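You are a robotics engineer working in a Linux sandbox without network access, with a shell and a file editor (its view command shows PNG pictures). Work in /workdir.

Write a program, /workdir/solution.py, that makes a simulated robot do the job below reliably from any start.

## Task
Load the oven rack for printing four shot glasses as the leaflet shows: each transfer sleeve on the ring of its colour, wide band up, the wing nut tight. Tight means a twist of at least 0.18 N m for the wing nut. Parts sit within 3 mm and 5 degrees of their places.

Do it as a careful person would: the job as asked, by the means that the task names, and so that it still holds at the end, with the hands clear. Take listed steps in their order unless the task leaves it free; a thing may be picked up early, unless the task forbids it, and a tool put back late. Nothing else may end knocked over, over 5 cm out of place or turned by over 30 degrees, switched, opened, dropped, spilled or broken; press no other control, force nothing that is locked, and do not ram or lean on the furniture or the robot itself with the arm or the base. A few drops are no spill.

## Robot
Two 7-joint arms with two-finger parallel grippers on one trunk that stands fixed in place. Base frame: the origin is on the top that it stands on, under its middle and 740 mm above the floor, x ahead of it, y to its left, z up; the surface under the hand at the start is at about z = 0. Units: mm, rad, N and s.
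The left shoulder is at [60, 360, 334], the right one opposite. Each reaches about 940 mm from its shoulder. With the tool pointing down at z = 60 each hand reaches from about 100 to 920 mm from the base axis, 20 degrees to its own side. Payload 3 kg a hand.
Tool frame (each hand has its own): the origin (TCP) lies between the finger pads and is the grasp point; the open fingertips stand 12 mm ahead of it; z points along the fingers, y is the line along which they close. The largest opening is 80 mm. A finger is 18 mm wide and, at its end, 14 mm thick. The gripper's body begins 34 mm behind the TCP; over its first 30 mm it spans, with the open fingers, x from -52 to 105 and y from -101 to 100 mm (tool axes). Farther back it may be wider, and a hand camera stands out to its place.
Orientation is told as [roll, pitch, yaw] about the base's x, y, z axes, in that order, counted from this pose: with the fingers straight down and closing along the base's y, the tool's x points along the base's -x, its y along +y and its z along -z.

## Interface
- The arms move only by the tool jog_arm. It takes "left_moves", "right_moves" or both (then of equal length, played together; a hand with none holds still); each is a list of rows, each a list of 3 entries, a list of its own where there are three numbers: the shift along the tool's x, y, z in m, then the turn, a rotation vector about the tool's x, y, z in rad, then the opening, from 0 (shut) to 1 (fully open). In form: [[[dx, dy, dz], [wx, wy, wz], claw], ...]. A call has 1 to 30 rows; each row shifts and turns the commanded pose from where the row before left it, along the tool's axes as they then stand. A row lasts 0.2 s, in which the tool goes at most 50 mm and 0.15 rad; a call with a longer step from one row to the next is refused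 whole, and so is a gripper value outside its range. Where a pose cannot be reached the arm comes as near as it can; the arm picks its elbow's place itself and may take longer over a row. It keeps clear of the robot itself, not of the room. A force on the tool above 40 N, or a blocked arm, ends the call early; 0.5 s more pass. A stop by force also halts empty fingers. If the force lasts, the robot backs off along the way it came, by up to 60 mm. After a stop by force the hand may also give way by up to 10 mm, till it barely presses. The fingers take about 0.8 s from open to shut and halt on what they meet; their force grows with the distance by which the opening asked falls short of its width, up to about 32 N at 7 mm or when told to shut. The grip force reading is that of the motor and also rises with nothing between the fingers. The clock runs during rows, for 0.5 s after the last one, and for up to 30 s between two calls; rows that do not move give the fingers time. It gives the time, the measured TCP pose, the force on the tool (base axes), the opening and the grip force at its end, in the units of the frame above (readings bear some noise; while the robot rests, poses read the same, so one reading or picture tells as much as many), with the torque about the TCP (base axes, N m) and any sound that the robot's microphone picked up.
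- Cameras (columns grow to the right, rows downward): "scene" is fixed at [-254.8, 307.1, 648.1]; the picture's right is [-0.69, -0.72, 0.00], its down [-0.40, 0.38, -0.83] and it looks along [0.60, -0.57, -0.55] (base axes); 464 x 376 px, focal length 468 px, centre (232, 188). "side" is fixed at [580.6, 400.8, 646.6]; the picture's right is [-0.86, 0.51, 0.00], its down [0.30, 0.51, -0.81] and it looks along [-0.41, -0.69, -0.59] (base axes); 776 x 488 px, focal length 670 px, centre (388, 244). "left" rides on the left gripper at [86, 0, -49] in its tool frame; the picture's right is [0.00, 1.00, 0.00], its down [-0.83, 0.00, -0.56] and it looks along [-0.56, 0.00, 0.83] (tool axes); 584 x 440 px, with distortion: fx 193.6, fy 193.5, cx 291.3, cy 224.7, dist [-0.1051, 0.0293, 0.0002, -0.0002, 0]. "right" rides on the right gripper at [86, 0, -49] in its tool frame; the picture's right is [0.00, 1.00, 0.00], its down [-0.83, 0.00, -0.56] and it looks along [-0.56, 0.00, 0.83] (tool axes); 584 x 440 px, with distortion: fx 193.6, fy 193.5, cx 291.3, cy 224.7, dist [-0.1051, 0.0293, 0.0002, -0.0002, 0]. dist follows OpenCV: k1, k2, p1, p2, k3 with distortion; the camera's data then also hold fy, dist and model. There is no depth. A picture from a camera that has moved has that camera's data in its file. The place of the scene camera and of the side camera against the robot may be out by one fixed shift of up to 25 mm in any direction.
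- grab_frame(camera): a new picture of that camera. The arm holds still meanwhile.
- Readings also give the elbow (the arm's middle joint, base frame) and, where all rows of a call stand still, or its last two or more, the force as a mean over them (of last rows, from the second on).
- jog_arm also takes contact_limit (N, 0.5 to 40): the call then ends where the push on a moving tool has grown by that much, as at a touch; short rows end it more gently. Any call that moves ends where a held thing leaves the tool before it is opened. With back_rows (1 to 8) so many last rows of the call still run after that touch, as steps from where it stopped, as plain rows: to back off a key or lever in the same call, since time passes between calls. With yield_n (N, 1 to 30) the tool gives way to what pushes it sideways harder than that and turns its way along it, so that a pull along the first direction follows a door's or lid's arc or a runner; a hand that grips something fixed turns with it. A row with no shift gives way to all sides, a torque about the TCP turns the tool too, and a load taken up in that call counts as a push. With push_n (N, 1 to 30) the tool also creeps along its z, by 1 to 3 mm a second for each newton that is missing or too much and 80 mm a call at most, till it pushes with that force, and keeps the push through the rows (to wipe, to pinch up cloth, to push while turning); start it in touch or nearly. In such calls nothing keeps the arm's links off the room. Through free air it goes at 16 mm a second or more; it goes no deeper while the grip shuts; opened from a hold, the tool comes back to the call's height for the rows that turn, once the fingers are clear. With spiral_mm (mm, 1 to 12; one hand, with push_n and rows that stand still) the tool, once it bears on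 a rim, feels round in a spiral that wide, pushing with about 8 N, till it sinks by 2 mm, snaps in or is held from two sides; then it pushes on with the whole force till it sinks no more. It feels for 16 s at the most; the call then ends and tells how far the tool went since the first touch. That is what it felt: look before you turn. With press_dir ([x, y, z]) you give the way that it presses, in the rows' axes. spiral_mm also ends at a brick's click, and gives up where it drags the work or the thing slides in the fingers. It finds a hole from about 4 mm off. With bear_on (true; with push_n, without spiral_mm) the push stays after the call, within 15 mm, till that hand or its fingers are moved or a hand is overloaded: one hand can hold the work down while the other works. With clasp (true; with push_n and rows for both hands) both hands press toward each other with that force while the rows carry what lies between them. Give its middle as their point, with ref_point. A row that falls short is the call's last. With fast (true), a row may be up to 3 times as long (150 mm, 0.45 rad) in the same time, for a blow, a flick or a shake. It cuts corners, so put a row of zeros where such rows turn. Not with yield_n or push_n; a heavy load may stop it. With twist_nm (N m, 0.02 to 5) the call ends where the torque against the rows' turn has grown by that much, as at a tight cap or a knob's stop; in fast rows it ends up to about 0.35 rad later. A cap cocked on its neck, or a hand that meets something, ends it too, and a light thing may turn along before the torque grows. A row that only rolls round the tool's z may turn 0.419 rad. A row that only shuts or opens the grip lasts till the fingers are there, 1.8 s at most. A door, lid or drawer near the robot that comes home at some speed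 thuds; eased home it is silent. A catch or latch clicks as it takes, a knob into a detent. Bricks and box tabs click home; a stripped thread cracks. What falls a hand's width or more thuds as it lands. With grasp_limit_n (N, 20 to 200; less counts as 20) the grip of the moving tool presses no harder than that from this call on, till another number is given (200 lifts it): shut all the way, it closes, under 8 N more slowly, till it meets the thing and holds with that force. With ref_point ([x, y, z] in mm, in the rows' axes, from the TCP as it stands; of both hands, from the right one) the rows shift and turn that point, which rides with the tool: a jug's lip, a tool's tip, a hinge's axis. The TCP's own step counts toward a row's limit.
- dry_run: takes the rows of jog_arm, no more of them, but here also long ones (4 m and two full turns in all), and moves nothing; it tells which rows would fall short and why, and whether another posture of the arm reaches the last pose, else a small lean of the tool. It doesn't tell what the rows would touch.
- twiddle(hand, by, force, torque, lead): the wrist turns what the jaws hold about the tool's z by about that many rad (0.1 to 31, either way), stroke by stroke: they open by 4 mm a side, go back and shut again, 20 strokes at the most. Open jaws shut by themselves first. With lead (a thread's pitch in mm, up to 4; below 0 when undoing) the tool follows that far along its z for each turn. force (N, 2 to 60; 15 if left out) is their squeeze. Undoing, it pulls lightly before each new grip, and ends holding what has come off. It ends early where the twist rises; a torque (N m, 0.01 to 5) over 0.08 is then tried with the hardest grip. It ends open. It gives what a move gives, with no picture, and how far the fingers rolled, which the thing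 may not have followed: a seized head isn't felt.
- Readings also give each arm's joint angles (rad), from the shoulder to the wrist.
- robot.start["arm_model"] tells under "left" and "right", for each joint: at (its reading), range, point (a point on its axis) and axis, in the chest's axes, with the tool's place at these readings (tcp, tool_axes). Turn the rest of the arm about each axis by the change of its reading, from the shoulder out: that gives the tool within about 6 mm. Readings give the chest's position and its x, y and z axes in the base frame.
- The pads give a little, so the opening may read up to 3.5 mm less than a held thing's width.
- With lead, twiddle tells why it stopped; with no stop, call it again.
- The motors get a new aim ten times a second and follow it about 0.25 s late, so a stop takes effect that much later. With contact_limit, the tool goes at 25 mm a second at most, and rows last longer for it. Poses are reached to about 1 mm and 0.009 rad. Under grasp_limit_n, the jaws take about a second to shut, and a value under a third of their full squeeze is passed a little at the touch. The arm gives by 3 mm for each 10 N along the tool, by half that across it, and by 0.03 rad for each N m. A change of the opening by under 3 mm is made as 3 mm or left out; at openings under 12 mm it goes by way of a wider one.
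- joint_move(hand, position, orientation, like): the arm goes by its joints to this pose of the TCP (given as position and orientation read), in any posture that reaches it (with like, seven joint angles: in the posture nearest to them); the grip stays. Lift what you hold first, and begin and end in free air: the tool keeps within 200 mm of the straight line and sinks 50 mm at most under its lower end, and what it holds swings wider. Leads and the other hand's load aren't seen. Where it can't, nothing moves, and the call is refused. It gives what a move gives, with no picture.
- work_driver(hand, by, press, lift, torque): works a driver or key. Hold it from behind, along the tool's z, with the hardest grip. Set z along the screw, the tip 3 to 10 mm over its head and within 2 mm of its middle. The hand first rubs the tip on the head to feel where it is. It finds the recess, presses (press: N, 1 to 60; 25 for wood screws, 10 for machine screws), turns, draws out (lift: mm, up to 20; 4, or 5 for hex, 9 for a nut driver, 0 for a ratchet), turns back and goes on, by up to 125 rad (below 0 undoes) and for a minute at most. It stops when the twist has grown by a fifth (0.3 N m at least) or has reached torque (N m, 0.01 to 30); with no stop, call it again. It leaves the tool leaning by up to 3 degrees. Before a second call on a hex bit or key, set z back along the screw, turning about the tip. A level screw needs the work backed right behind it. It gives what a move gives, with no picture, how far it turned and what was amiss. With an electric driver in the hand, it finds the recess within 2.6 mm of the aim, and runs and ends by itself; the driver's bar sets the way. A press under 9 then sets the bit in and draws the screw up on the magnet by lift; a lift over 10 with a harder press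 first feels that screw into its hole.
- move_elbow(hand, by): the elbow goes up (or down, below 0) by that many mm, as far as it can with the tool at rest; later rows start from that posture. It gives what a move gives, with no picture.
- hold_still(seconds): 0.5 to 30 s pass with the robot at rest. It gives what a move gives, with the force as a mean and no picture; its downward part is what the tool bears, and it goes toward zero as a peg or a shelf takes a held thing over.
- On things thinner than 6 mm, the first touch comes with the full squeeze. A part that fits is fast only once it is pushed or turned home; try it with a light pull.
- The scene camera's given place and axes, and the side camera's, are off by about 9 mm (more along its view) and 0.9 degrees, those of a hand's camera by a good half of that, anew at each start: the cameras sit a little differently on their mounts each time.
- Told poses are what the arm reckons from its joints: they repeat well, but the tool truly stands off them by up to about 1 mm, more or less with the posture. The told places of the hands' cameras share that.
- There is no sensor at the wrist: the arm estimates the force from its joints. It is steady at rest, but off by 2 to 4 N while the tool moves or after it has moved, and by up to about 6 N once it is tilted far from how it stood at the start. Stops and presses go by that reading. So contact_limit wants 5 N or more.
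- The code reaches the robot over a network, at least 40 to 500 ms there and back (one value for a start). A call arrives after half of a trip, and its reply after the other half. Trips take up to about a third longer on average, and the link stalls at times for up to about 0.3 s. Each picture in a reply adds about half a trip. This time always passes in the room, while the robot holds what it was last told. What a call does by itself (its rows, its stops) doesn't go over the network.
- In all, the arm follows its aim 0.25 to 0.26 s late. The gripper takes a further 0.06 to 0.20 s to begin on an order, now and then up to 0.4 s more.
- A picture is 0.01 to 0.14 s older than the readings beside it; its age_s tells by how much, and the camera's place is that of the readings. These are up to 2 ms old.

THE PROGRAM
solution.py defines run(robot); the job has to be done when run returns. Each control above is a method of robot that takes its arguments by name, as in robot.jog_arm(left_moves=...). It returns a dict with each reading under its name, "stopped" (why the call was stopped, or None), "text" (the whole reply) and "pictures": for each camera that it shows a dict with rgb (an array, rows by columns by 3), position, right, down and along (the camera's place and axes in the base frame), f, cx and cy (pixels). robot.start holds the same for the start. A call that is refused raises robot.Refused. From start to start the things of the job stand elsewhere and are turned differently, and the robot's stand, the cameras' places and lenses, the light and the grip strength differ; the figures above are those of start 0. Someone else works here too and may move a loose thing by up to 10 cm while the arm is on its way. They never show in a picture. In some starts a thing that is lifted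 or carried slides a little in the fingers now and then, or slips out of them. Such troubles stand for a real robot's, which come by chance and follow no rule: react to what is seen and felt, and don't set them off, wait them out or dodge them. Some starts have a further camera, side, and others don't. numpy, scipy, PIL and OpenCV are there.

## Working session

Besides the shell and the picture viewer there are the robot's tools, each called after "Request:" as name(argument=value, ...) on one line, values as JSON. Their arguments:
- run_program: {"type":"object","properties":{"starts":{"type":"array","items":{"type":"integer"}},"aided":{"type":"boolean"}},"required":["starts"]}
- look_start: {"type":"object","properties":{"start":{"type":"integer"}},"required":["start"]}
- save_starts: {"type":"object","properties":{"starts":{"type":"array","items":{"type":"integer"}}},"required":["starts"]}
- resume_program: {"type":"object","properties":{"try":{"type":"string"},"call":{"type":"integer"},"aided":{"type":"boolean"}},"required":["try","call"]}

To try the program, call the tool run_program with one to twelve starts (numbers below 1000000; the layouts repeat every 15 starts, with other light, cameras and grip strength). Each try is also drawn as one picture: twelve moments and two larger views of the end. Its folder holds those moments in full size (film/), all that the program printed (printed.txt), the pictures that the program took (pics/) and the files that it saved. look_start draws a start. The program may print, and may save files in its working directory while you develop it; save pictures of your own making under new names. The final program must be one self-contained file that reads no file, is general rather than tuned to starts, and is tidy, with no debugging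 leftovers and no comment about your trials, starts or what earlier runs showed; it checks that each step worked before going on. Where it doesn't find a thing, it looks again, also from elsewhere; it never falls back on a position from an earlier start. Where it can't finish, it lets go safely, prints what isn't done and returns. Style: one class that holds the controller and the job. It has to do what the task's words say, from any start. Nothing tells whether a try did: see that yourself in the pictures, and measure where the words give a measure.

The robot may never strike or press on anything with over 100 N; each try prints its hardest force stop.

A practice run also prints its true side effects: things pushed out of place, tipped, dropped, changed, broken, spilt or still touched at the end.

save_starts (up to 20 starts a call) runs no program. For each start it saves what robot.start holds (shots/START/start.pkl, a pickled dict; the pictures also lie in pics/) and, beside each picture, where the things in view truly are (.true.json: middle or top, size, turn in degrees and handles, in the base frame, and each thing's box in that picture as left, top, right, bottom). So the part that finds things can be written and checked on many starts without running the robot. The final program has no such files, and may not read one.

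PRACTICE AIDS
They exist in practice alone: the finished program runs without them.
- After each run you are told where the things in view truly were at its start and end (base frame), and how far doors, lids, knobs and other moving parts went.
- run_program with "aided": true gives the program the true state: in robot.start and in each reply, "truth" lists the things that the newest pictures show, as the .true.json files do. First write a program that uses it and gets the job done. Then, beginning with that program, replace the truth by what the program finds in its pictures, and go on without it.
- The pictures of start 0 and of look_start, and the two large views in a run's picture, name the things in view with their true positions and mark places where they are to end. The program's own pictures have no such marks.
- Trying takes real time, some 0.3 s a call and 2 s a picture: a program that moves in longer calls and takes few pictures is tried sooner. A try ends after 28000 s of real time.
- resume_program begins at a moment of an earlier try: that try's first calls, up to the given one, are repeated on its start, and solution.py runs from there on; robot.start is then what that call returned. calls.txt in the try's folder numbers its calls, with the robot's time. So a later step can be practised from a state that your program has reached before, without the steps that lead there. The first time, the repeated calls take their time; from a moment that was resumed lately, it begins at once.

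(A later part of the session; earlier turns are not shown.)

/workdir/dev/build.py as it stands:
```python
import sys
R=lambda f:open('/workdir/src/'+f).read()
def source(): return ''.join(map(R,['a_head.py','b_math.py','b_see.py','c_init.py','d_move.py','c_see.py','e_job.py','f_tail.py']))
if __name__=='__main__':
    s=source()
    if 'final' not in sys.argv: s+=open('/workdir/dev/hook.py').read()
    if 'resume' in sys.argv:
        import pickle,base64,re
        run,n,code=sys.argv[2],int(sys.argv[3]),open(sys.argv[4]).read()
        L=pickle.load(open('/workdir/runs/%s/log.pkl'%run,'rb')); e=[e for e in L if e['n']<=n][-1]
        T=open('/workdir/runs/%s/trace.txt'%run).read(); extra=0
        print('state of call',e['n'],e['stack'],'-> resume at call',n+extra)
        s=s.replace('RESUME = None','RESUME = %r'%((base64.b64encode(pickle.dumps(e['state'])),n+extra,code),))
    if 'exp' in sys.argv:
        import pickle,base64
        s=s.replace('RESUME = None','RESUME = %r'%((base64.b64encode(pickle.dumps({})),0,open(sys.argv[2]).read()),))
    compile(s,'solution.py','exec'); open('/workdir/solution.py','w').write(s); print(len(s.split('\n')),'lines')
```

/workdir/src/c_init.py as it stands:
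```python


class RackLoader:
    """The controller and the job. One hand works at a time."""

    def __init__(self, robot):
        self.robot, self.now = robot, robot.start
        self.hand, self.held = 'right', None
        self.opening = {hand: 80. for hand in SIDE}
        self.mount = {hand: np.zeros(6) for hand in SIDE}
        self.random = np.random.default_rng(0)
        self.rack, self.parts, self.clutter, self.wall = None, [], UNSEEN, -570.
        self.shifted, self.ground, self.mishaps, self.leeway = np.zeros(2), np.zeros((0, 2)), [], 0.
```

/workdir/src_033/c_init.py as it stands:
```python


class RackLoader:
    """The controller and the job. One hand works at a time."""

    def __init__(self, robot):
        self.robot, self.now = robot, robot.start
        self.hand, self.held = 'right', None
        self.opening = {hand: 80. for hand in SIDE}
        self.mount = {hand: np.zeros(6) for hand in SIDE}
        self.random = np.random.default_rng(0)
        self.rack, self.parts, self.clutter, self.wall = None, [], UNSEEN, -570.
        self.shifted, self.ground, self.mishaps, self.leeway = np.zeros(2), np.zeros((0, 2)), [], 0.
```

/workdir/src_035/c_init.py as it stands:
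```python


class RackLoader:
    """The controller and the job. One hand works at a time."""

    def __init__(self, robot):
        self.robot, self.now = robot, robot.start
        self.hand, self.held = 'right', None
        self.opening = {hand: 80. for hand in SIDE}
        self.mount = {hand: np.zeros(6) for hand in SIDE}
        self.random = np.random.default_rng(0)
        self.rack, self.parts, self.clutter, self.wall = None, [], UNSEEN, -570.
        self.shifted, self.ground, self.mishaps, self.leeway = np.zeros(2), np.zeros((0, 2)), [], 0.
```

```bash
cd /workdir; ls src dev tmp; wc -l src/*.py; python dev/build.py; wc -l solution.py; grep -n STOP runs/036_start0/trace.txt | head -20
```

```text
dev:
base.py
base2.py
body.py
build.py
data.py
dbg1.py
dbg2.py
dry.py
dry2.py
dry3.py
ev0.py
ev1.py
ev2.py
feas.py
fit0.py
hook.py
insp.py
kin.py
lcal.py
m1.py
mkx.py
mont.py
near.py
nutfit.py
off.py
plan0.py
plan1.py
reach.py
reach2.py
rel.py
sec.sh
show.py
slide.py
slips.py
st.py
stat.sh
sub.py
t1.py
t2.py
tr.py
v1.py
v2.py
v3.py
v4.py
v5.py
v6.py
v7.py
v8.py
vis0.py
voff.py
x1.py
x10.py
x2.py
x3.py
x4.py
x5.py
x6.py
x7.py
x8.py
x9.py
xbase.py

src:
a_head.py
b_math.py
b_see.py
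c_init.py
c_see.py
d_move.py
e_job.py
f_tail.py

tmp:
a.png
a.txt
b.png
b.txt
cal.pkl
e1.py
ed1.py
ed10.py
ed11.py
ed12.py
ed2.py
ed3.py
ed4.py
ed5.py
ed6.py
ed7.py
ed8.py
ed9.py
ends.pkl
exp_flip.py
exp_lay.py
exp_nudge.py
exp_skew.py
exp_tip.py
f1.txt
f2.txt
held.pkl
leaf.png
m.png
m2.png
m_right.png
m_scene.png
m_side.png
map.png
n.png
o.png
p1.py
p2.py
p3.py
p4.py
p5.py
pairs.pkl
t.py
t1.py
t10.py
t11.py
t12.py
t13.py
t14.py
t15.py
t16.py
t17.py
t18.py
t19.py
t2.py
t20.py
t21.py
t22.py
t23.py
t24.py
t25.py
t26.py
t27.py
t28.py
t29.py
t3.py
t30.py
t31.py
t32.py
t33.py
t34.py
t35.py
t36.py
t37.py
t38.py
t39.py
t4.py
t40.py
t41.py
t42.py
t43.py
t5.py
t6.py
t7.py
t8.py
t9.py
x0.npy
  104 src/a_head.py
  185 src/b_math.py
  270 src/b_see.py
   13 src/c_init.py
  247 src/c_see.py
  246 src/d_move.py
  465 src/e_job.py
    4 src/f_tail.py
 1534 total
1603 lines
1602 solution.py
446:      #218 jog_a r t464 [214.2, -219.9, 81.8] [0, 34, 50] F [-0.3, 1.1, 1.1] Tz 0.13 w 36.9 31.6 {'contact_limit': 6} STOP stopped in row 2 (right hand): the force on the tool changed by as much as was asked; the commanded pose now lies on the row's line, as far along as t 
510:      #246 jog_a r t493 [297.1, -309.6, 81.8] [0, 42, 35] F [0.2, 1.9, 0.1] Tz 0.27 w 37.3 32.1 {'contact_limit': 6} STOP stopped in row 2 (right hand): the force on the tool changed by as much as was asked; the commanded pose now lies on the row's line, as far along as t 
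687:      #312 jog_a r t586 [300.7, -222.8, 82.8] [1, 34, 65] F [-0.3, 0.5, -0.7] Tz 0.17 w 37.4 32.6 {'contact_limit': 6} STOP stopped in row 2 (right hand): the force on the tool changed by as much as was asked; the commanded pose now lies on the row's line, as far along as t 
741:      #338 jog_a r t615 [319.1, -499.1, 127.1] [0, 3, 52] F [0.4, 0.8, 0.5] Tz 0.11 w 41.2 6.0 {'contact_limit': 8} STOP stopped in row 6 (right hand): the force on the tool passed its limit at 40 N (the readings are from after the stop); the commanded pose is now the me 
1030:      #486 jog_a r t942 [215.3, -218.0, 76.1] [0, 34, 50] F [0.1, 0.9, 0.9] Tz 0.2 w 40.9 5.0 {'contact_limit': 6} STOP stopped in row 4 (right hand): the force on the tool changed by as much as was asked; the commanded pose now lies on the row's line, as far along as t 
1082:      #509 jog_a r t972 [298.3, -311.4, 77.2] [0, 34, -3] F [0.7, 0.8, 0.8] Tz 0.11 w 41.6 9.8 {'contact_limit': 6} STOP stopped in row 4 (right hand): the force on the tool changed by as much as was asked; the commanded pose now lies on the row's line, as far along as t 
1171:      #535 jog_a r t1028 [210.7, -308.6, 76.2] [-1, 50, -41] F [1.6, 2.3, -0.1] Tz 0.31 w 41.6 6.3 {'contact_limit': 6} STOP stopped in row 4 (right hand): the force on the tool changed by as much as was asked; the commanded pose now lies on the row's line, as far along as t 
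1285:      #545 jog_a r t1067 [304.2, -518.0, 48.3] [0, 34, 37] F [0.9, 2.0, -1.1] Tz 0.24 w 55.6 0.1  STOP stopped in row 1 (right hand): the force on the tool passed its limit at 40 N (the readings are from after the stop); the commanded pose is now the me 
1479:      #596 jog_a r t1187 [303.9, -517.7, 48.2] [0, 34, 37] F [-1.1, 2.1, -0.5] Tz 0.24 w 55.6 0.0  STOP stopped in row 1 (right hand): the force on the tool passed its limit at 40 N (the readings are from after the stop); the commanded pose is now the me 
1652:      #644 jog_a r t1302 [304.5, -518.0, 50.5] [-1, 34, 37] F [-0.3, 1.7, -0.9] Tz 0.25 w 55.6 0.0  STOP stopped in row 7 (right hand): the force on the tool passed its limit at 40 N (the readings are from after the stop); the commanded pose is now the me 
1828:      #694 jog_a r t1416 [303.3, -518.7, 45.2] [-1, 34, 36] F [-0.7, -0.3, 0.0] Tz 0.3 w 55.6 0.1 {'contact_limit': 7} STOP stopped in row 1 (right hand): the force on the tool passed its limit at 40 N (the readings are from after the stop); the commanded pose is now the me 
2053:      #744 jog_a r t1530 [303.9, -517.9, 47.5] [0, 34, 37] F [-0.4, 1.0, -1.5] Tz 0.35 w 55.6 0.0  STOP stopped in row 1 (right hand): the force on the tool passed its limit at 40 N (the readings are from after the stop); the commanded pose is now the me 
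2226:      #790 jog_a r t1638 [304.3, -517.7, 46.3] [-1, 34, 37] F [-0.7, 1.8, -0.7] Tz 0.4 w 55.6 0.0  STOP stopped in row 1 (right hand): the force on the tool passed its limit at 40 N (the readings are from after the stop); the commanded pose is now the me 
2422:      #839 jog_a r t1748 [302.9, -519.0, 44.5] [-2, 34, 36] F [0.5, 0.8, -0.2] Tz 0.27 w 55.6 0.0 {'contact_limit': 7} STOP stopped in row 1 (right hand): the force on the tool passed its limit at 40 N (the readings are from after the stop); the commanded pose is now the me 
```

```bash
cd /workdir; cat src/a_head.py src/b_math.py
```

```text
"""Loads the oven rack: glasses, transfer sleeves, wraps, hold-down cross, wing nut.

Lengths are in mm, angles in rad, places in the base frame.
"""
from copy import copy
from itertools import product
from types import SimpleNamespace

import cv2
import numpy as np
from scipy.spatial import cKDTree
from scipy.spatial.transform import Rotation

# The right arm. The left one is its mirror image in y, at the same joint angles.
SIDE = {'right': 1., 'left': -1.}
OTHER = {'right': 'left', 'left': 'right'}
SHOULDER = np.array([60., -360., 334.])
UPPER_ARM = np.array([82.5, 0., 316.])
FOREARM = np.array([-82.5, 0., 384.])
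WRIST_TO_TCP = np.array([-88., 0., 207.])
JOINT_LOW = np.array([-2.862, -1.728, -2.862, .105, -2.862, -.46, -3.648])
JOINT_HIGH = np.array([2.862, 1.728, 2.862, 3.037, 2.862, 3.124, 2.077])
PARKED = np.array([0., -.6, 0., 2., 0., 2.2, 0.])
AWAY = np.array([.15, -.7, 0., 1.5, 0., 2., 0.])
DOWN = np.diag([-1., 1., -1.])
UP = np.array([0., 0., 1.])

# Each link as runs of balls in its own frame: first ball, last ball (x, y, z, radius), count.
LINKS = [np.vstack([np.linspace(*run) for run in link]) for link in (
    [((0, 0, -320, 72), (0, 0, -215, 58), 4), ((-80, 0, -300, 75), (-30, 0, -260, 62), 2)],
    [((0, 0, -190, 56), (0, 0, -110, 56), 3), ((0, -20, -75, 56), (0, -72, 0, 57), 4),
     ((0, -40, 0, 56), (0, 0, 0, 56), 2)],
    [((0, 0, 190, 56), (0, 0, 110, 56), 3), ((0, 20, 75, 56), (0, 72, 0, 57), 4)],
    [((0, 0, 235, 56), (82.5, 56, 316, 56), 4)],
    [((0, -56, 0, 56), (0, -10, 0, 56), 2), ((-30, -35, 30, 56), (-82.5, 0, 120, 56), 4)],
    [((0, 0, -240, 56), (0, 20, -195, 50), 2), ((0, 55, -160, 40), (0, 88, -60, 36), 4),
     ((0, 80, 0, 50), (0, 55, 0, 50), 2)],
    [((0, 0, 0, 50), (-88, 0, 0, 50), 4), ((-88, 0, -52, 46), (-88, 0, 25, 46), 3)],
    [((0, 0, -130, 46), (0, -60, -122, 25), 2), ((0, -72, -85, 31), (0, 75, -85, 31), 6),
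     ((0, -77, -60, 25), (0, 77, -60, 25), 7), ((-37, 0, -62, 19), (-30, 0, -75, 24), 2),
     ((50, 0, -80, 10), (88, 0, -60, 20), 2)])]
PALM = np.vstack([np.linspace((x, -92, -42, 8.5), (x, 92, -42, 8.5), 13) for x in (-10, 10)]
                 + [np.linspace((-47, -12, -48, 6), (-47, 12, -48, 6), 3)])
FINGER = np.array([(-4, 7, 6, 7), (4, 7, 6, 7), (0, 8, -5, 9), (0, 14, -17, 10), (0, 17, -29, 10)], float)
MAST = np.vstack([np.linspace((0, 0, 90, 40), (-150, 0, 790, 45), 14), [(0, 0, 30, 60), (55, 0, 105, 40), (-145, 0, 920, 90)]])
# The hand and the arm's stand with the margins by which the robot keeps them apart.
HAND_ZONE = np.vstack([np.linspace((0, -75, -51, 49), (0, 75, -51, 49), 7), np.linspace((0, -47, -6, 39), (0, 47, -6, 39), 3)])
STAND_ZONE = np.vstack([np.linspace((73, -360, 70, 70), (73, -360, 110, 70), 3), np.linspace((60, -360, 180, 51), (60, -360, 334, 51), 6)])
PADS = np.array([0., 0., 5.])
EYE = np.array([86., 0., -49.])
YAWS = np.arange(48) * np.pi / 24
NO_BALLS = np.zeros((0, 4))

# The rack in its own frame.
PLATE, PLATE_HALF, RING_RADIUS, PEG_TOP, ROD_TOP = 8., 85., 36.8, 38., 118.
PEGS = {'blue': (43., 43.), 'green': (43., -43.), 'orange': (-43., 43.), 'pink': (-43., -43.)}
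ROD_HOLD, RACK_PLAY = 106., 40.
NUT_SEAT, TIGHT, ASKEW = 104., .34, .044

# Seeing: the part of the picture above the gripper's body, the searched area, and chroma by colour.
FRAME = np.array([584., 408.])
AREA, CELL = (-20., 700., -760., 80.), 1.5
TINTS = {'blue': (-.48, .48), 'green': (-.67, -.25), 'orange': (.58, -.42), 'pink': (.72, .38), 'brass': (.25, -.8)}

# Heights on a sleeve: its wide band, and its picture, which the wrap covers.
BAND, MOTIF = (64., 68.), (30., 40., 50., 58.)

# Places of the hand camera (x, y, z) with the hand's yaw and pitch in degrees; those for the rack count from it.
HIGH_STATIONS = [(330, -430, 450, 0, 5), (270, -340, 450, 0, 8), (330, -250, 450, 0, 5), (290, -110, 450, 0, 10),
                 (240, -160, 420, 50, 34), (290, -290, 420, 0, 34), (390, -370, 420, 0, 32), (280, -450, 420, -35, 34)]
RACK_STATIONS = [(30, -40, 260, -45, 40), (90, 0, 250, 0, 52), (10, 0, 230, 0, 30), (30, 50, 260, 55, 40)]
SPARE_STATIONS = [(230, -480, 300, 0, 34), (390, -480, 300, 0, 34), (420, -340, 300, 0, 34), (400, -200, 300, 0, 34),
                  (230, -170, 300, 45, 34)]
END_STATIONS = [(150, 210), (190, 310), (-150, 210), (-190, 310)]
# The wrist keeps ahead of this x. Posts stand in for what lies beyond the searched area or has not been looked at yet.
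BEHIND = -110.
BEYOND = np.array([(230, 250, 170, 100), (450, 250, 170, 100), (720, 200, 130, 290), (720, 400, 130, 290)], float)
UNSEEN = np.array([(x, y, 50, 110 if x < 600 else 290) for x in range(180, 720, 90) for y in range(-640, 100, 90)], float)


def sort(height, radius, hold, opening, width, entry, seat, **more):
    """A sort of part. hold: the pads' height on it; entry, release, seat: heights of its foot on the rack."""
    usual = dict(aside=0., squeeze=0., release=seat, fold=len(YAWS), soft=False)
    return SimpleNamespace(height=height, radius=radius, hold=hold, opening=opening, width=width,
                           entry=entry, seat=seat, **{**usual, **more})


SORTS = {
    'glass': sort(80., 19., 70., 54., 37.3, PEG_TOP, PLATE),
    'sleeve': sort(74., 20.5, 66., 56., 41., 88., PLATE, squeeze=39.5, soft=True),
    'wrap': sort(64., 26., 58., 18., 6.3, 88., PLATE, aside=24., release=46., soft=True),
    'cross': sort(16., 13., 16., 40., 25., ROD_TOP, 88., fold=4),
    'nut': sort(22., 9., 13., 34., 17., ROD_TOP, 111., fold=2)}

# Holds, the best first. On a standing part: the tool's pitch against it, in degrees. On a part that lies on its side:
# the pads' share of its height, and that pitch. There a wrap is taken across, not by its wall.
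PITCHES = (34, 42, 26, 50, 15, 58, 0, 66, 76, 86, -10, -20)
LYING_HOLDS = ((.8, 68), (.8, 78), (.8, -50), (.8, -56), (.8, 88), (.65, -48), (.6, 80),
               (.5, 105), (.5, -75), (.2, 105), (.2, -90), (.2, 124), (.2, -105))
ACROSS = dict(aside=0., opening=68., width=36., squeeze=36.)


class Unfinished(Exception):
    """The job cannot go on."""


def turn(axis, angle):
    """Rotation matrices about the x (0), y (1) or z (2) axis."""
    angle = np.asarray(angle, float)
    i, j = (axis + 1) % 3, (axis + 2) % 3
    matrix = np.zeros(angle.shape + (3, 3))
    matrix[..., axis, axis] = 1
    matrix[..., i, i] = matrix[..., j, j] = np.cos(angle)
    matrix[..., j, i] = np.sin(angle)
    matrix[..., i, j] = -np.sin(angle)
    return matrix


def attitude(yaw, pitch):
    """Tool axes that close level; a positive pitch brings the hand camera over the TCP."""
    return turn(2, yaw) @ turn(1, pitch) @ DOWN


def apply(matrix, vector):
    return (matrix @ np.asarray(vector, float)[..., None])[..., 0]


def inverse(matrix):
    return np.swapaxes(matrix, -1, -2)


def fold(angle, period=2 * np.pi):
    return (angle + period / 2) % period - period / 2


def length(vector):
    return np.linalg.norm(vector, axis=-1)


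def link_frames(q):
    """Axes and origin of the right arm's stand, six links and tool."""
    axes = [np.broadcast_to(np.eye(3), q.shape[:-1] + (3, 3))]
    for joint in range(7):
        axes.append(axes[-1] @ turn(2 - joint % 2, q[..., joint]))
    shoulder = np.broadcast_to(SHOULDER, q.shape[:-1] + (3,))
    elbow = shoulder + apply(axes[3], UPPER_ARM)
    wrist = elbow + apply(axes[4], FOREARM)
    tcp = wrist + apply(axes[6], WRIST_TO_TCP)
    return list(zip(axes, [shoulder] * 4 + [elbow, wrist, wrist, tcp]))


def tool_pose(hand, q):
    mirror = np.diag([1, SIDE[hand], 1])
    axes, tcp = link_frames(q)[7]
    return tcp @ mirror, mirror @ axes @ mirror


def slack_of(q):
    return np.minimum(q - JOINT_LOW, JOINT_HIGH - q).min(-1)


def joint_angles(hand, tcp, axes, q7, wrist_branch, shoulder_branch):
    """Closed-form inverse kinematics; also the distance to the nearest joint limit (-1: no solution)."""
    mirror = np.diag([1, SIDE[hand], 1])
    axes6 = mirror @ axes @ mirror @ turn(2, -q7)
    span = tcp @ mirror - apply(axes6, WRIST_TO_TCP) - SHOULDER
    upper, fore = length(UPPER_ARM), length(FOREARM)
    bend = ((span ** 2).sum(-1) - upper ** 2 - fore ** 2) / (2 * upper * fore)
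    q4 = np.arccos(np.clip(bend, -1, 1)) + np.arccos(UPPER_ARM[2] / upper) + np.arccos(FOREARM[2] / fore)
    span4, span6 = apply(turn(1, -q4), UPPER_ARM) + FOREARM, apply(inverse(axes6), span)
    tip = span4[..., 2] / np.hypot(span6[..., 0], span6[..., 2])
    q6 = np.arctan2(-span6[..., 0], span6[..., 2]) + wrist_branch * np.arccos(np.clip(tip, -1, 1))
    q6 = fold(q6 - 1.3) + 1.3
    span5 = apply(turn(1, q6), span6)
    q5 = fold(np.arctan2(span4[..., 1], span4[..., 0]) - np.arctan2(span5[..., 1], span5[..., 0]))
    axes3 = axes6 @ turn(1, -q6) @ turn(2, -q5) @ turn(1, -q4)
    q1 = np.arctan2(shoulder_branch * axes3[..., 1, 2], shoulder_branch * axes3[..., 0, 2])
    q2 = shoulder_branch * np.arccos(np.clip(axes3[..., 2, 2], -1, 1))
    q3 = np.arctan2(shoulder_branch * axes3[..., 2, 1], -shoulder_branch * axes3[..., 2, 0])
    q = np.stack(np.broadcast_arrays(q1, q2, q3, q4, q5, q6, q7), -1)
    return q, np.where((abs(bend) < 1) & (abs(tip) < 1), slack_of(q), -1)


def glide(hand, q, shift):
    """The postures after a straight shift of the tool, which the robot makes with the least motion of its joints.

    Also their distance to the nearest joint limit on the way (-1: out of reach).
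    """
    (axes, start), slack = link_frames(q)[7], np.inf
    for share in (.15, .35, .55, .75, .9, 1, 1):
        frames = link_frames(q)
        spin, tcp = axes @ inverse(frames[7][0]), frames[7][1]
        pivots = np.stack([link[..., 2 - joint % 2] for joint, (link, _) in enumerate(frames[1:])], -2)
        rates = np.concatenate([np.cross(pivots, np.stack([tcp - origin for _, origin in frames[1:]], -2)) / 300, pivots], -1)
        miss = np.concatenate([(start + share * shift * (1, SIDE[hand], 1) - tcp) / 300,
                               (spin - inverse(spin))[..., [2, 0, 1], [1, 2, 0]] / 2], -1)
        q = q + (rates @ np.linalg.solve(inverse(rates) @ rates + 1e-4 * np.eye(6), miss[..., None]))[..., 0]
        slack = np.minimum(slack, slack_of(q))
    return q, np.where(length(miss) < .01, slack, -1)


def placed(balls, axes, origin):
    centres = balls[..., :3] @ inverse(axes) + origin[..., None, :]
    return np.concatenate([centres, np.broadcast_to(balls[..., 3:], centres.shape[:-1] + (1,))], -1)


def arm_balls(hand, q):
    return [placed(balls, *frame) * [1, SIDE[hand], 1, 1] for balls, frame in zip(LINKS, link_frames(q))]


def hand_balls(hand, opening):
    finger = FINGER + [0, opening / 2, 0, 0]
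    return np.vstack([LINKS[7] * [1, SIDE[hand], 1, 1], PALM, finger, finger * [1, -1, 1, 1]])


def ball_gap(first, second):
    """The least distance between two sets of balls."""
    a, b = first[..., :3], second[..., :3]
    square = (a * a).sum(-1)[..., :, None] + (b * b).sum(-1)[..., None, :] - 2 * a @ inverse(b)
    return (np.sqrt(np.maximum(square, 0)) - first[..., :, None, 3] - second[..., None, :, 3]).min((-1, -2))


def post_gap(balls, posts):
    """The least distance between balls and upright posts (x, y, radius, top)."""
    balls, posts = balls.astype(np.float32), posts.astype(np.float32)
    beside = np.hypot(balls[..., None, 0] - posts[:, 0], balls[..., None, 1] - posts[:, 1]) - posts[:, 2]
    above = balls[..., None, 2] - posts[:, 3]
    gap = np.hypot(np.maximum(beside, 0), np.maximum(above, 0)) + np.minimum(np.maximum(beside, above), 0)
    return (gap.min(-1, initial=1e3) - balls[..., 3]).min(-1)


def heading(yaw):
    return np.stack([np.cos(yaw), np.sin(yaw), np.zeros_like(yaw)], -1)


def part_balls(name):
    """A part as balls in its own frame, which has its origin at the foot."""
    if name == 'cross':
        return np.array([(0, 0, 6, 14)] + [(*heading(arm * np.pi / 2)[:2] * reach, 1, 9)
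                                           for arm in range(4) for reach in (22, 36, 50, 64)])
    if name == 'nut':
        return np.array([(-14, 0, 14, 8), (0, 0, 9, 10), (14, 0, 14, 8)], float)
    height, radius = SORTS[name].height, SORTS[name].radius
    return np.linspace((0, 0, .6 * radius, radius), (0, 0, height - radius, radius), 4)


def balls_of(part):
    return placed(part_balls(part.name), part.axes, part.foot)


def thing(name, foot, yaw=0., lean=0., colour=False, seat=None):
    """A part or the rack. lean: a quarter turn if it lies on its side; seat: the ring or rod that it sits on."""
    return SimpleNamespace(name=name, foot=np.array(foot, float), yaw=yaw, lean=lean, axes=turn(2, yaw) @ turn(1, lean),
                           colour=colour, seat=seat)


def lying(name, middle, yaw, colour=False):
    """A round part on its side on the table, with its top toward the yaw."""
    sort = SORTS[name]
    return thing(name, np.array([*middle[:2], sort.radius]) - heading(yaw) * sort.height / 2, yaw, np.pi / 2, colour)


def end_for_end(part):
    """A round part in the same place, the other way round."""
    return thing(part.name, 2 * middle_of(part) - part.foot, part.yaw + np.pi, np.pi - part.lean, part.colour)


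def middle_of(part):
    return part.foot + part.axes[:, 2] * SORTS[part.name].height / 2


def clear_height(part):
    """The height of its foot at which a part has left its place, or its peg or rod."""
    return SORTS[part.name].entry + 8 if part.seat else part.foot[2] + 25


def holds(part):
    """The ways to hold a part, the best first: how it is gripped, at which pitch, and by which wall."""
    sort = SORTS[part.name]
    grips = [(sort, pitch) for pitch in PITCHES]
    if part.lean:
        grips = [(SimpleNamespace(**{**vars(sort), **(ACROSS if sort.aside else {}), 'hold': share * sort.height}), pitch)
                 for share, pitch in LYING_HOLDS]
    return [SimpleNamespace(sort=grip, pitch=np.radians(pitch), side=side, rank=rank)
            for rank, (grip, pitch) in enumerate(grips) for side in ((1, -1) if grip.aside else (0,))]


def put(item, foot, axes):
    item.foot, item.axes, item.yaw = foot, axes, np.arctan2(-axes[0, 1], axes[1, 1])
```

```bash
cd /workdir; cat src/c_init.py src/d_move.py
```

```text
class RackLoader:
    """The controller and the job. One hand works at a time."""

    def __init__(self, robot):
        self.robot, self.now = robot, robot.start
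        self.hand, self.held = 'right', None
        self.opening = {hand: 80. for hand in SIDE}
        self.mount = {hand: np.zeros(6) for hand in SIDE}
        self.random = np.random.default_rng(0)
        self.rack, self.parts, self.clutter, self.wall = None, [], UNSEEN, -570.
        self.shifted, self.ground, self.mishaps, self.leeway = np.zeros(2), np.zeros((0, 2)), [], 0.

    # ---- readings and plain moves ----

    def reading(self, name):
        return np.array(self.now[f'{self.hand}_{name}'])

    def pose(self):
        return self.reading('position'), Rotation.from_euler('xyz', self.reading('orientation')).as_matrix() @ DOWN

    def other_arm(self):
        """The resting arm and the camera mast as balls."""
        hand = OTHER[self.hand]
        return np.vstack(arm_balls(hand, np.array(self.now[hand + '_joint angles'])) + [MAST])

    def load(self):
        """The held part as balls in the tool's frame."""
        return balls_of(self.held) if self.held else NO_BALLS

    def jog(self, rows, **options):
        """Plays rows of (shift in mm, turn); False if the call was stopped."""
        claw = min(self.opening[self.hand] / 80, 1.)
        rows = [[(np.asarray(shift) / 1000).tolist(), np.asarray(spin, float).tolist(), claw] for shift, spin in rows]
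        self.now = self.robot.jog_arm(**{self.hand + '_moves': rows}, **options)
        return not self.now['stopped']

    def line(self, tcp, axes=None, step=20., **options):
        """Moves the TCP straight to a pose; False if the move was stopped."""
        start, start_axes = self.pose()
        spin = np.zeros(3) if axes is None else Rotation.from_matrix(start_axes.T @ axes).as_rotvec()
        count = int(np.clip(np.ceil(max(length(tcp - start) / step, length(spin) / .12)), 1, 30))
        steps = [start_axes @ Rotation.from_rotvec(spin * row / count).as_matrix() for row in range(count)]
        return self.jog([((tcp - start) @ at / count, spin / count) for at in steps], **options)

    def roll(self, angle, speed=.39, **options):
        """Rolls the tool about its own axis; gives the angle that it made."""
        before, count = self.reading('joint angles')[6], int(abs(angle) / speed) + 1
        self.jog([(np.zeros(3), UP * angle / count)] * count, **options)
        return SIDE[self.hand] * (self.reading('joint angles')[6] - before)

    def grip(self, opening, **options):
        """Drives the fingers to an opening and returns the width that they reach."""
        self.opening[self.hand] = opening
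        self.jog([(np.zeros(3), np.zeros(3))], **options)
        return self.reading('width')

    # ---- planning ----

    def on_rack(self, x, y, z):
        return self.rack.foot + turn(2, self.rack.yaw) @ (x, y, z)

    def posts(self, *left_out):
        """All that stands on the table, as upright posts."""
        if self.rack is None:
            return self.clutter
        posts = [(*self.on_rack(0, 0, 0)[:2], 6, ROD_TOP)]
        posts += [(*self.on_rack(*peg, 0)[:2], 15.5, PEG_TOP) for peg in PEGS.values()]
        posts += [(*self.on_rack(x, y, 0)[:2], 20, PLATE) for x in np.linspace(-68, 68, 7) for y in (-68, 68)]
        posts += [(*self.on_rack(x, y, 0)[:2], 20, PLATE) for y in np.linspace(-45, 45, 5) for x in (-68, 68)]
        for part in self.parts:
            if not any(part is other for other in left_out):
                balls = balls_of(part)
                posts += [(x, y, radius, z + (radius if z > 2 else 4)) for x, y, z, radius in balls]
        return np.vstack([posts, self.clutter, BEYOND])

    def room_gap(self, balls, posts):
        near = posts[posts[:, 3] > (balls[..., 2] - balls[..., 3]).min() - 40]
        bounds = np.minimum.reduce([AREA[1] + 25 - balls[..., 0], balls[..., 1] - self.wall, balls[..., 2] + 8])
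        return np.minimum((bounds - balls[..., 3]).min(-1), post_gap(balls, near)) + self.leeway

    def arm_ease(self, q, posts):
        """How well the links keep off the robot and the room: 1 is ample, 0 touches."""
        links = arm_balls(self.hand, q)
        robot = np.minimum(ball_gap(np.concatenate(links[:3], -2), np.concatenate(links[5:], -2)),
                           ball_gap(np.concatenate(links[3:], -2), self.other_arm()))
        elbow = self.room_gap(np.concatenate(links[2:5], -2), posts)
        forearm = self.room_gap(links[5], posts)
        wrist = np.minimum(self.room_gap(links[6], posts), links[6][..., 0].min(-1) - BEHIND)
        return np.minimum.reduce([(robot - 12) / 20, (elbow - 25) / 35, (forearm - 14) / 25, (wrist - 6) / 25])

    def postures(self, points, axes, opening, posts, sweep=0.):
        """For each tool attitude, the ease of a stroke through its points, and the posture at the first.

        sweep: a roll about the tool's z that has to be possible at the last point.
        """
        points = points.transpose(1, 0, 2)
        reach = length(posts[:, :2] - points[0, :, :2].mean(0)) - posts[:, 2]
        fine = np.concatenate([points[:1]] + [np.linspace(a, b, 4)[1:] for a, b in zip(points, points[1:])])
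        hand_ease = self.room_gap(placed(hand_balls(self.hand, opening), axes, fine), posts[reach < 260]).min(0) / 8
        hand_ease = np.minimum(hand_ease, ball_gap(placed(HAND_ZONE, axes, fine), STAND_ZONE).min(0) / 12 - .2)
        rolls = np.arange(JOINT_LOW[6] + .05, JOINT_HIGH[6], .12)
        branches = [grid.ravel() for grid in np.meshgrid(rolls, [1, -1], [1, -1])]
        q, slack = joint_angles(self.hand, points[0, :, None], axes[:, None], *branches)
        valid = (slack > .02) & (abs(q[..., 0]) < 2.2) & (hand_ease > 0)[:, None]
        which, q, slack = np.nonzero(valid)[0], [q[valid]], slack[valid]
        for shift in np.diff(points, axis=0):
            after, left = glide(self.hand, q[-1], shift[which])
            q, slack = q + [after], np.where(abs(after - q[-1]).max(-1) < .9, np.minimum(slack, left), -1)
        if sweep:
            q += [q[-1] + SIDE[self.hand] * roll * np.eye(7)[6] for roll in np.linspace(0, sweep, 9)[1:]]
        q, slack = np.array(q), np.minimum(slack, slack_of(q[-1]))
        ease, best = np.full(len(axes), -1.), np.zeros((len(axes), 7))
        for index in np.unique(which[slack > .02]):
            rows = (which == index) & (slack > .02)
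            starts, each = q[0, rows], np.minimum(slack[rows] / .15, self.arm_ease(q[:, rows], posts[reach < 400]).min(0))
            each = np.minimum(each, min(hand_ease[index], 1.4)) - .04 * length(starts - self.reading('joint angles'))
            each = np.minimum(each, each * .4 ** sum(length(starts - mishap) < .4 for mishap in self.mishaps))
            ease[index], best[index] = each.max(), starts[each.argmax()]
        return ease, best

    def strokes(self, part, hold, posts):
        """The best way in to a part's place for each tool yaw: its ease, and the posture and the part's foot at the hover."""
        sort, yaws, pitch = hold.sort, part.yaw + YAWS, hold.pitch
        if part.lean:
            yaws, pitch = np.array([part.yaw + np.pi * (pitch > 0)]), pitch - np.sign(pitch) * part.lean
        top = sort.entry + 30 if part.seat else 165 - sort.hold * np.cos(part.lean)
        heights = (max(105, top), clear_height(part), sort.release if part.seat else part.foot[2])
        axes = attitude(yaws, pitch)
        to_tcp = sort.hold * part.axes[:, 2] + hold.side * sort.aside * axes[..., 1] - apply(axes, PADS)
        around = posts[length(posts[:, :2] - part.foot[:2]) > 8]
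        load = placed(part_balls(part.name), part.axes, np.zeros(3))
        ways = [SimpleNamespace(yaw=yaw, pitch=pitch, ease=-9.) for yaw in yaws]
        for out in (40, 0, 80):
            feet = np.tile([[*part.foot[:2], z] for z in heights], (len(yaws), 1, 1))
            feet[:, 0] += out * heading(yaws)
            eases, postures = self.postures(feet + to_tcp[:, None], axes, sort.opening, around)
            gaps = post_gap(placed(load, np.eye(3), np.linspace(feet[:, 1], feet[:, 0], 6)), around)
            eases[gaps.min(0) < np.minimum(gaps[0] - 1, 8)] = -1
            for way, ease, q, hover in zip(ways, eases, postures, feet[:, 0]):
                if ease > way.ease + .1:
                    way.ease, way.q, way.hover = ease, q, hover
            if sum(way.ease > .8 for way in ways) > len(ways) / 7:
                break
        return ways

    def plan_transfer(self, part, goal, *left_out):
        """One hold that suits both the part's place and the goal, with the ways in to both; or None."""
        posts, best, fits = self.posts(part, *left_out), None, True
        if part.name not in ROUND:
            fits = abs(fold(YAWS[:, None] - YAWS, 2 * np.pi / SORTS[part.name].fold)) < .01
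        if part.name == 'nut':
            fits = (abs(fold(YAWS[:, None], np.pi)) < .53) & (fits | bool(goal.seat))
        for hold in holds(part):
            if best and best.worth > .58 - .03 * hold.rank and hold.rank > best.rank:
                break
            picks = self.strokes(part, hold, posts)
            if max(way.ease for way in picks) <= 0:
                continue
            places = self.strokes(goal, hold, posts)
            pick, place = np.meshgrid(*([way.ease for way in ways] for ways in (picks, places)), indexing='ij')
            both = np.where(fits, np.minimum(pick, place) + .05 * (pick + place), -9)
            i, j = np.unravel_index(both.argmax(), both.shape)
            hold.pick, hold.place, hold.ease = picks[i], places[j], min(pick[i, j], place[i, j])
            hold.worth = hold.ease - .03 * hold.rank
            if hold.ease > 0 and (best is None or hold.worth > best.worth):
                best = hold
        return best

    def plan_rack_shift(self):
        """A nearby free place for the rack at which the arms reach all of it well."""
        loose = [balls_of(part) for part in self.parts if not part.seat]
        discs = np.vstack([balls[:, [0, 1, 3]] for balls in loose] + [self.clutter[:, :3]])
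        pegs = np.array([self.on_rack(*peg, 0)[:2] for peg in PEGS.values()]) - self.rack.foot[:2]

        def gaps(xy):
            beyond = abs((discs[:, :2] - xy) @ turn(2, self.rack.yaw)[:2, :2]) - PLATE_HALF
            return length(np.maximum(beyond, 0)) - discs[:, 2]

        def worth(xy):
            left_arm = np.linspace(SHOULDER[:2] * (1, -1), xy, 80)
            return (min(length(xy + pegs - SHOULDER[:2]).min(), 175) + min(length(left_arm - SHOULDER[:2]).min(), 205)
                    - 2 * max(length(xy - left_arm[0]) - 790, 0) - .2 * length(xy - self.rack.foot[:2]))

        here, least = self.rack.foot[:2], np.minimum(gaps(self.rack.foot[:2]) - .5, 6)
        grid = np.mgrid[-RACK_PLAY:RACK_PLAY + 1:4, -RACK_PLAY:RACK_PLAY + 1:4].reshape(2, -1).T
        places = [xy for xy in here - self.shifted + grid[length(grid) <= RACK_PLAY]
                  if all((gaps(at) > least).all() for at in np.linspace(here, xy, 4))]
        best = max(places + [here], key=worth)
        return best if worth(best) > worth(here) + 6 else None

    def travel_ease(self, q, posts):
        """The ease of the arm, of the hand with its load, of their height and place, and of the hand's tilt."""
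        balls = np.vstack([hand_balls(self.hand, self.opening[self.hand]), self.load()])
        tcp, axes = tool_pose(self.hand, q)
        balls = placed(balls, axes, tcp)
        height = (balls[..., 2] - balls[..., 3]).min(-1)
        return np.stack([self.arm_ease(q, posts), self.room_gap(balls, posts) / 25,
                         (height - 70) / 50, (tcp[..., 0] - AREA[0]) / 50, (-axes[..., 2, 2] - .2) * 4], -1)

    def route(self, goal, posts, detour):
        """A few joint-space corners that lead to the goal posture, or None. detour: not the straight way."""
        start = self.reading('joint angles')
        floors = self.travel_ease(np.array([start, goal]), posts) - .15

        def free(a, b):
            q = np.linspace(a, b, int(length(b - a) / .04) + 2)
            least = np.minimum(*(np.minimum(floor + length(q - end)[:, None], .8) for floor, end in zip(floors, (start, goal))))
            return all((self.travel_ease(q[::step], posts) >= least[::step]).all() for step in (-5, 1))

        if not detour and free(start, goal):
            return [goal]
        trees = [[[start]], [[goal]]]
        for attempt in range(1500):
            grown, met = trees[attempt % 2], trees[1 - attempt % 2]
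            aim = start + (goal - start) * self.random.random() + self.random.normal(0, .3 + attempt / 600, 7)
            aim = np.clip(aim, JOINT_LOW + .1, JOINT_HIGH - .1)
            branch = min(grown, key=lambda way: length(way[-1] - aim))
            aim = branch[-1] + (aim - branch[-1]) * min(1, .7 / length(aim - branch[-1]))
            if not free(branch[-1], aim):
                continue
            grown.append(branch + [aim])
            facing = min(met, key=lambda way: length(way[-1] - aim))
            if free(aim, facing[-1]):
                way = (grown[-1] + facing[::-1])[::1 - 2 * (attempt % 2)]
                corners, at = [], 0
                while at < len(way) - 1:
                    last = len(way) - 1 - (at == 0)
                    at = next(to for to in range(last, at, -1) if to == at + 1 or free(way[at], way[to]))
                    corners.append(way[at])
                return corners
        return None

    def swing(self, goal, depth=0):
        """One straight move in joint space, in halves if the robot will not make it whole."""
        tcp, axes = tool_pose(self.hand, goal)
        try:
            self.now = self.robot.joint_move(hand=self.hand, position=tcp.tolist(), like=goal.tolist(),
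                                             orientation=Rotation.from_matrix(axes @ DOWN).as_euler('xyz').tolist())
        except self.robot.Refused:
            middle = (self.reading('joint angles') + goal) / 2
            return depth < 2 and self.swing(middle, depth + 1) and self.swing(goal, depth + 1)
        return not self.now['stopped']

    def travel(self, goal):
        """Takes the arm, with what it holds, to a posture around all that is known; backs off where it is stopped."""
        for attempt in range(4):
            for corner in self.route(goal, self.posts(), detour=attempt > 0) or ():
                before, last_corner = self.now, self.reading('joint angles')
                if self.swing(corner):
                    if (corner == goal).all():
                        return True
                elif self.now is before or not self.now['stopped']:
                    break
                else:
                    self.swing(last_corner)
                    return False
        return False
```

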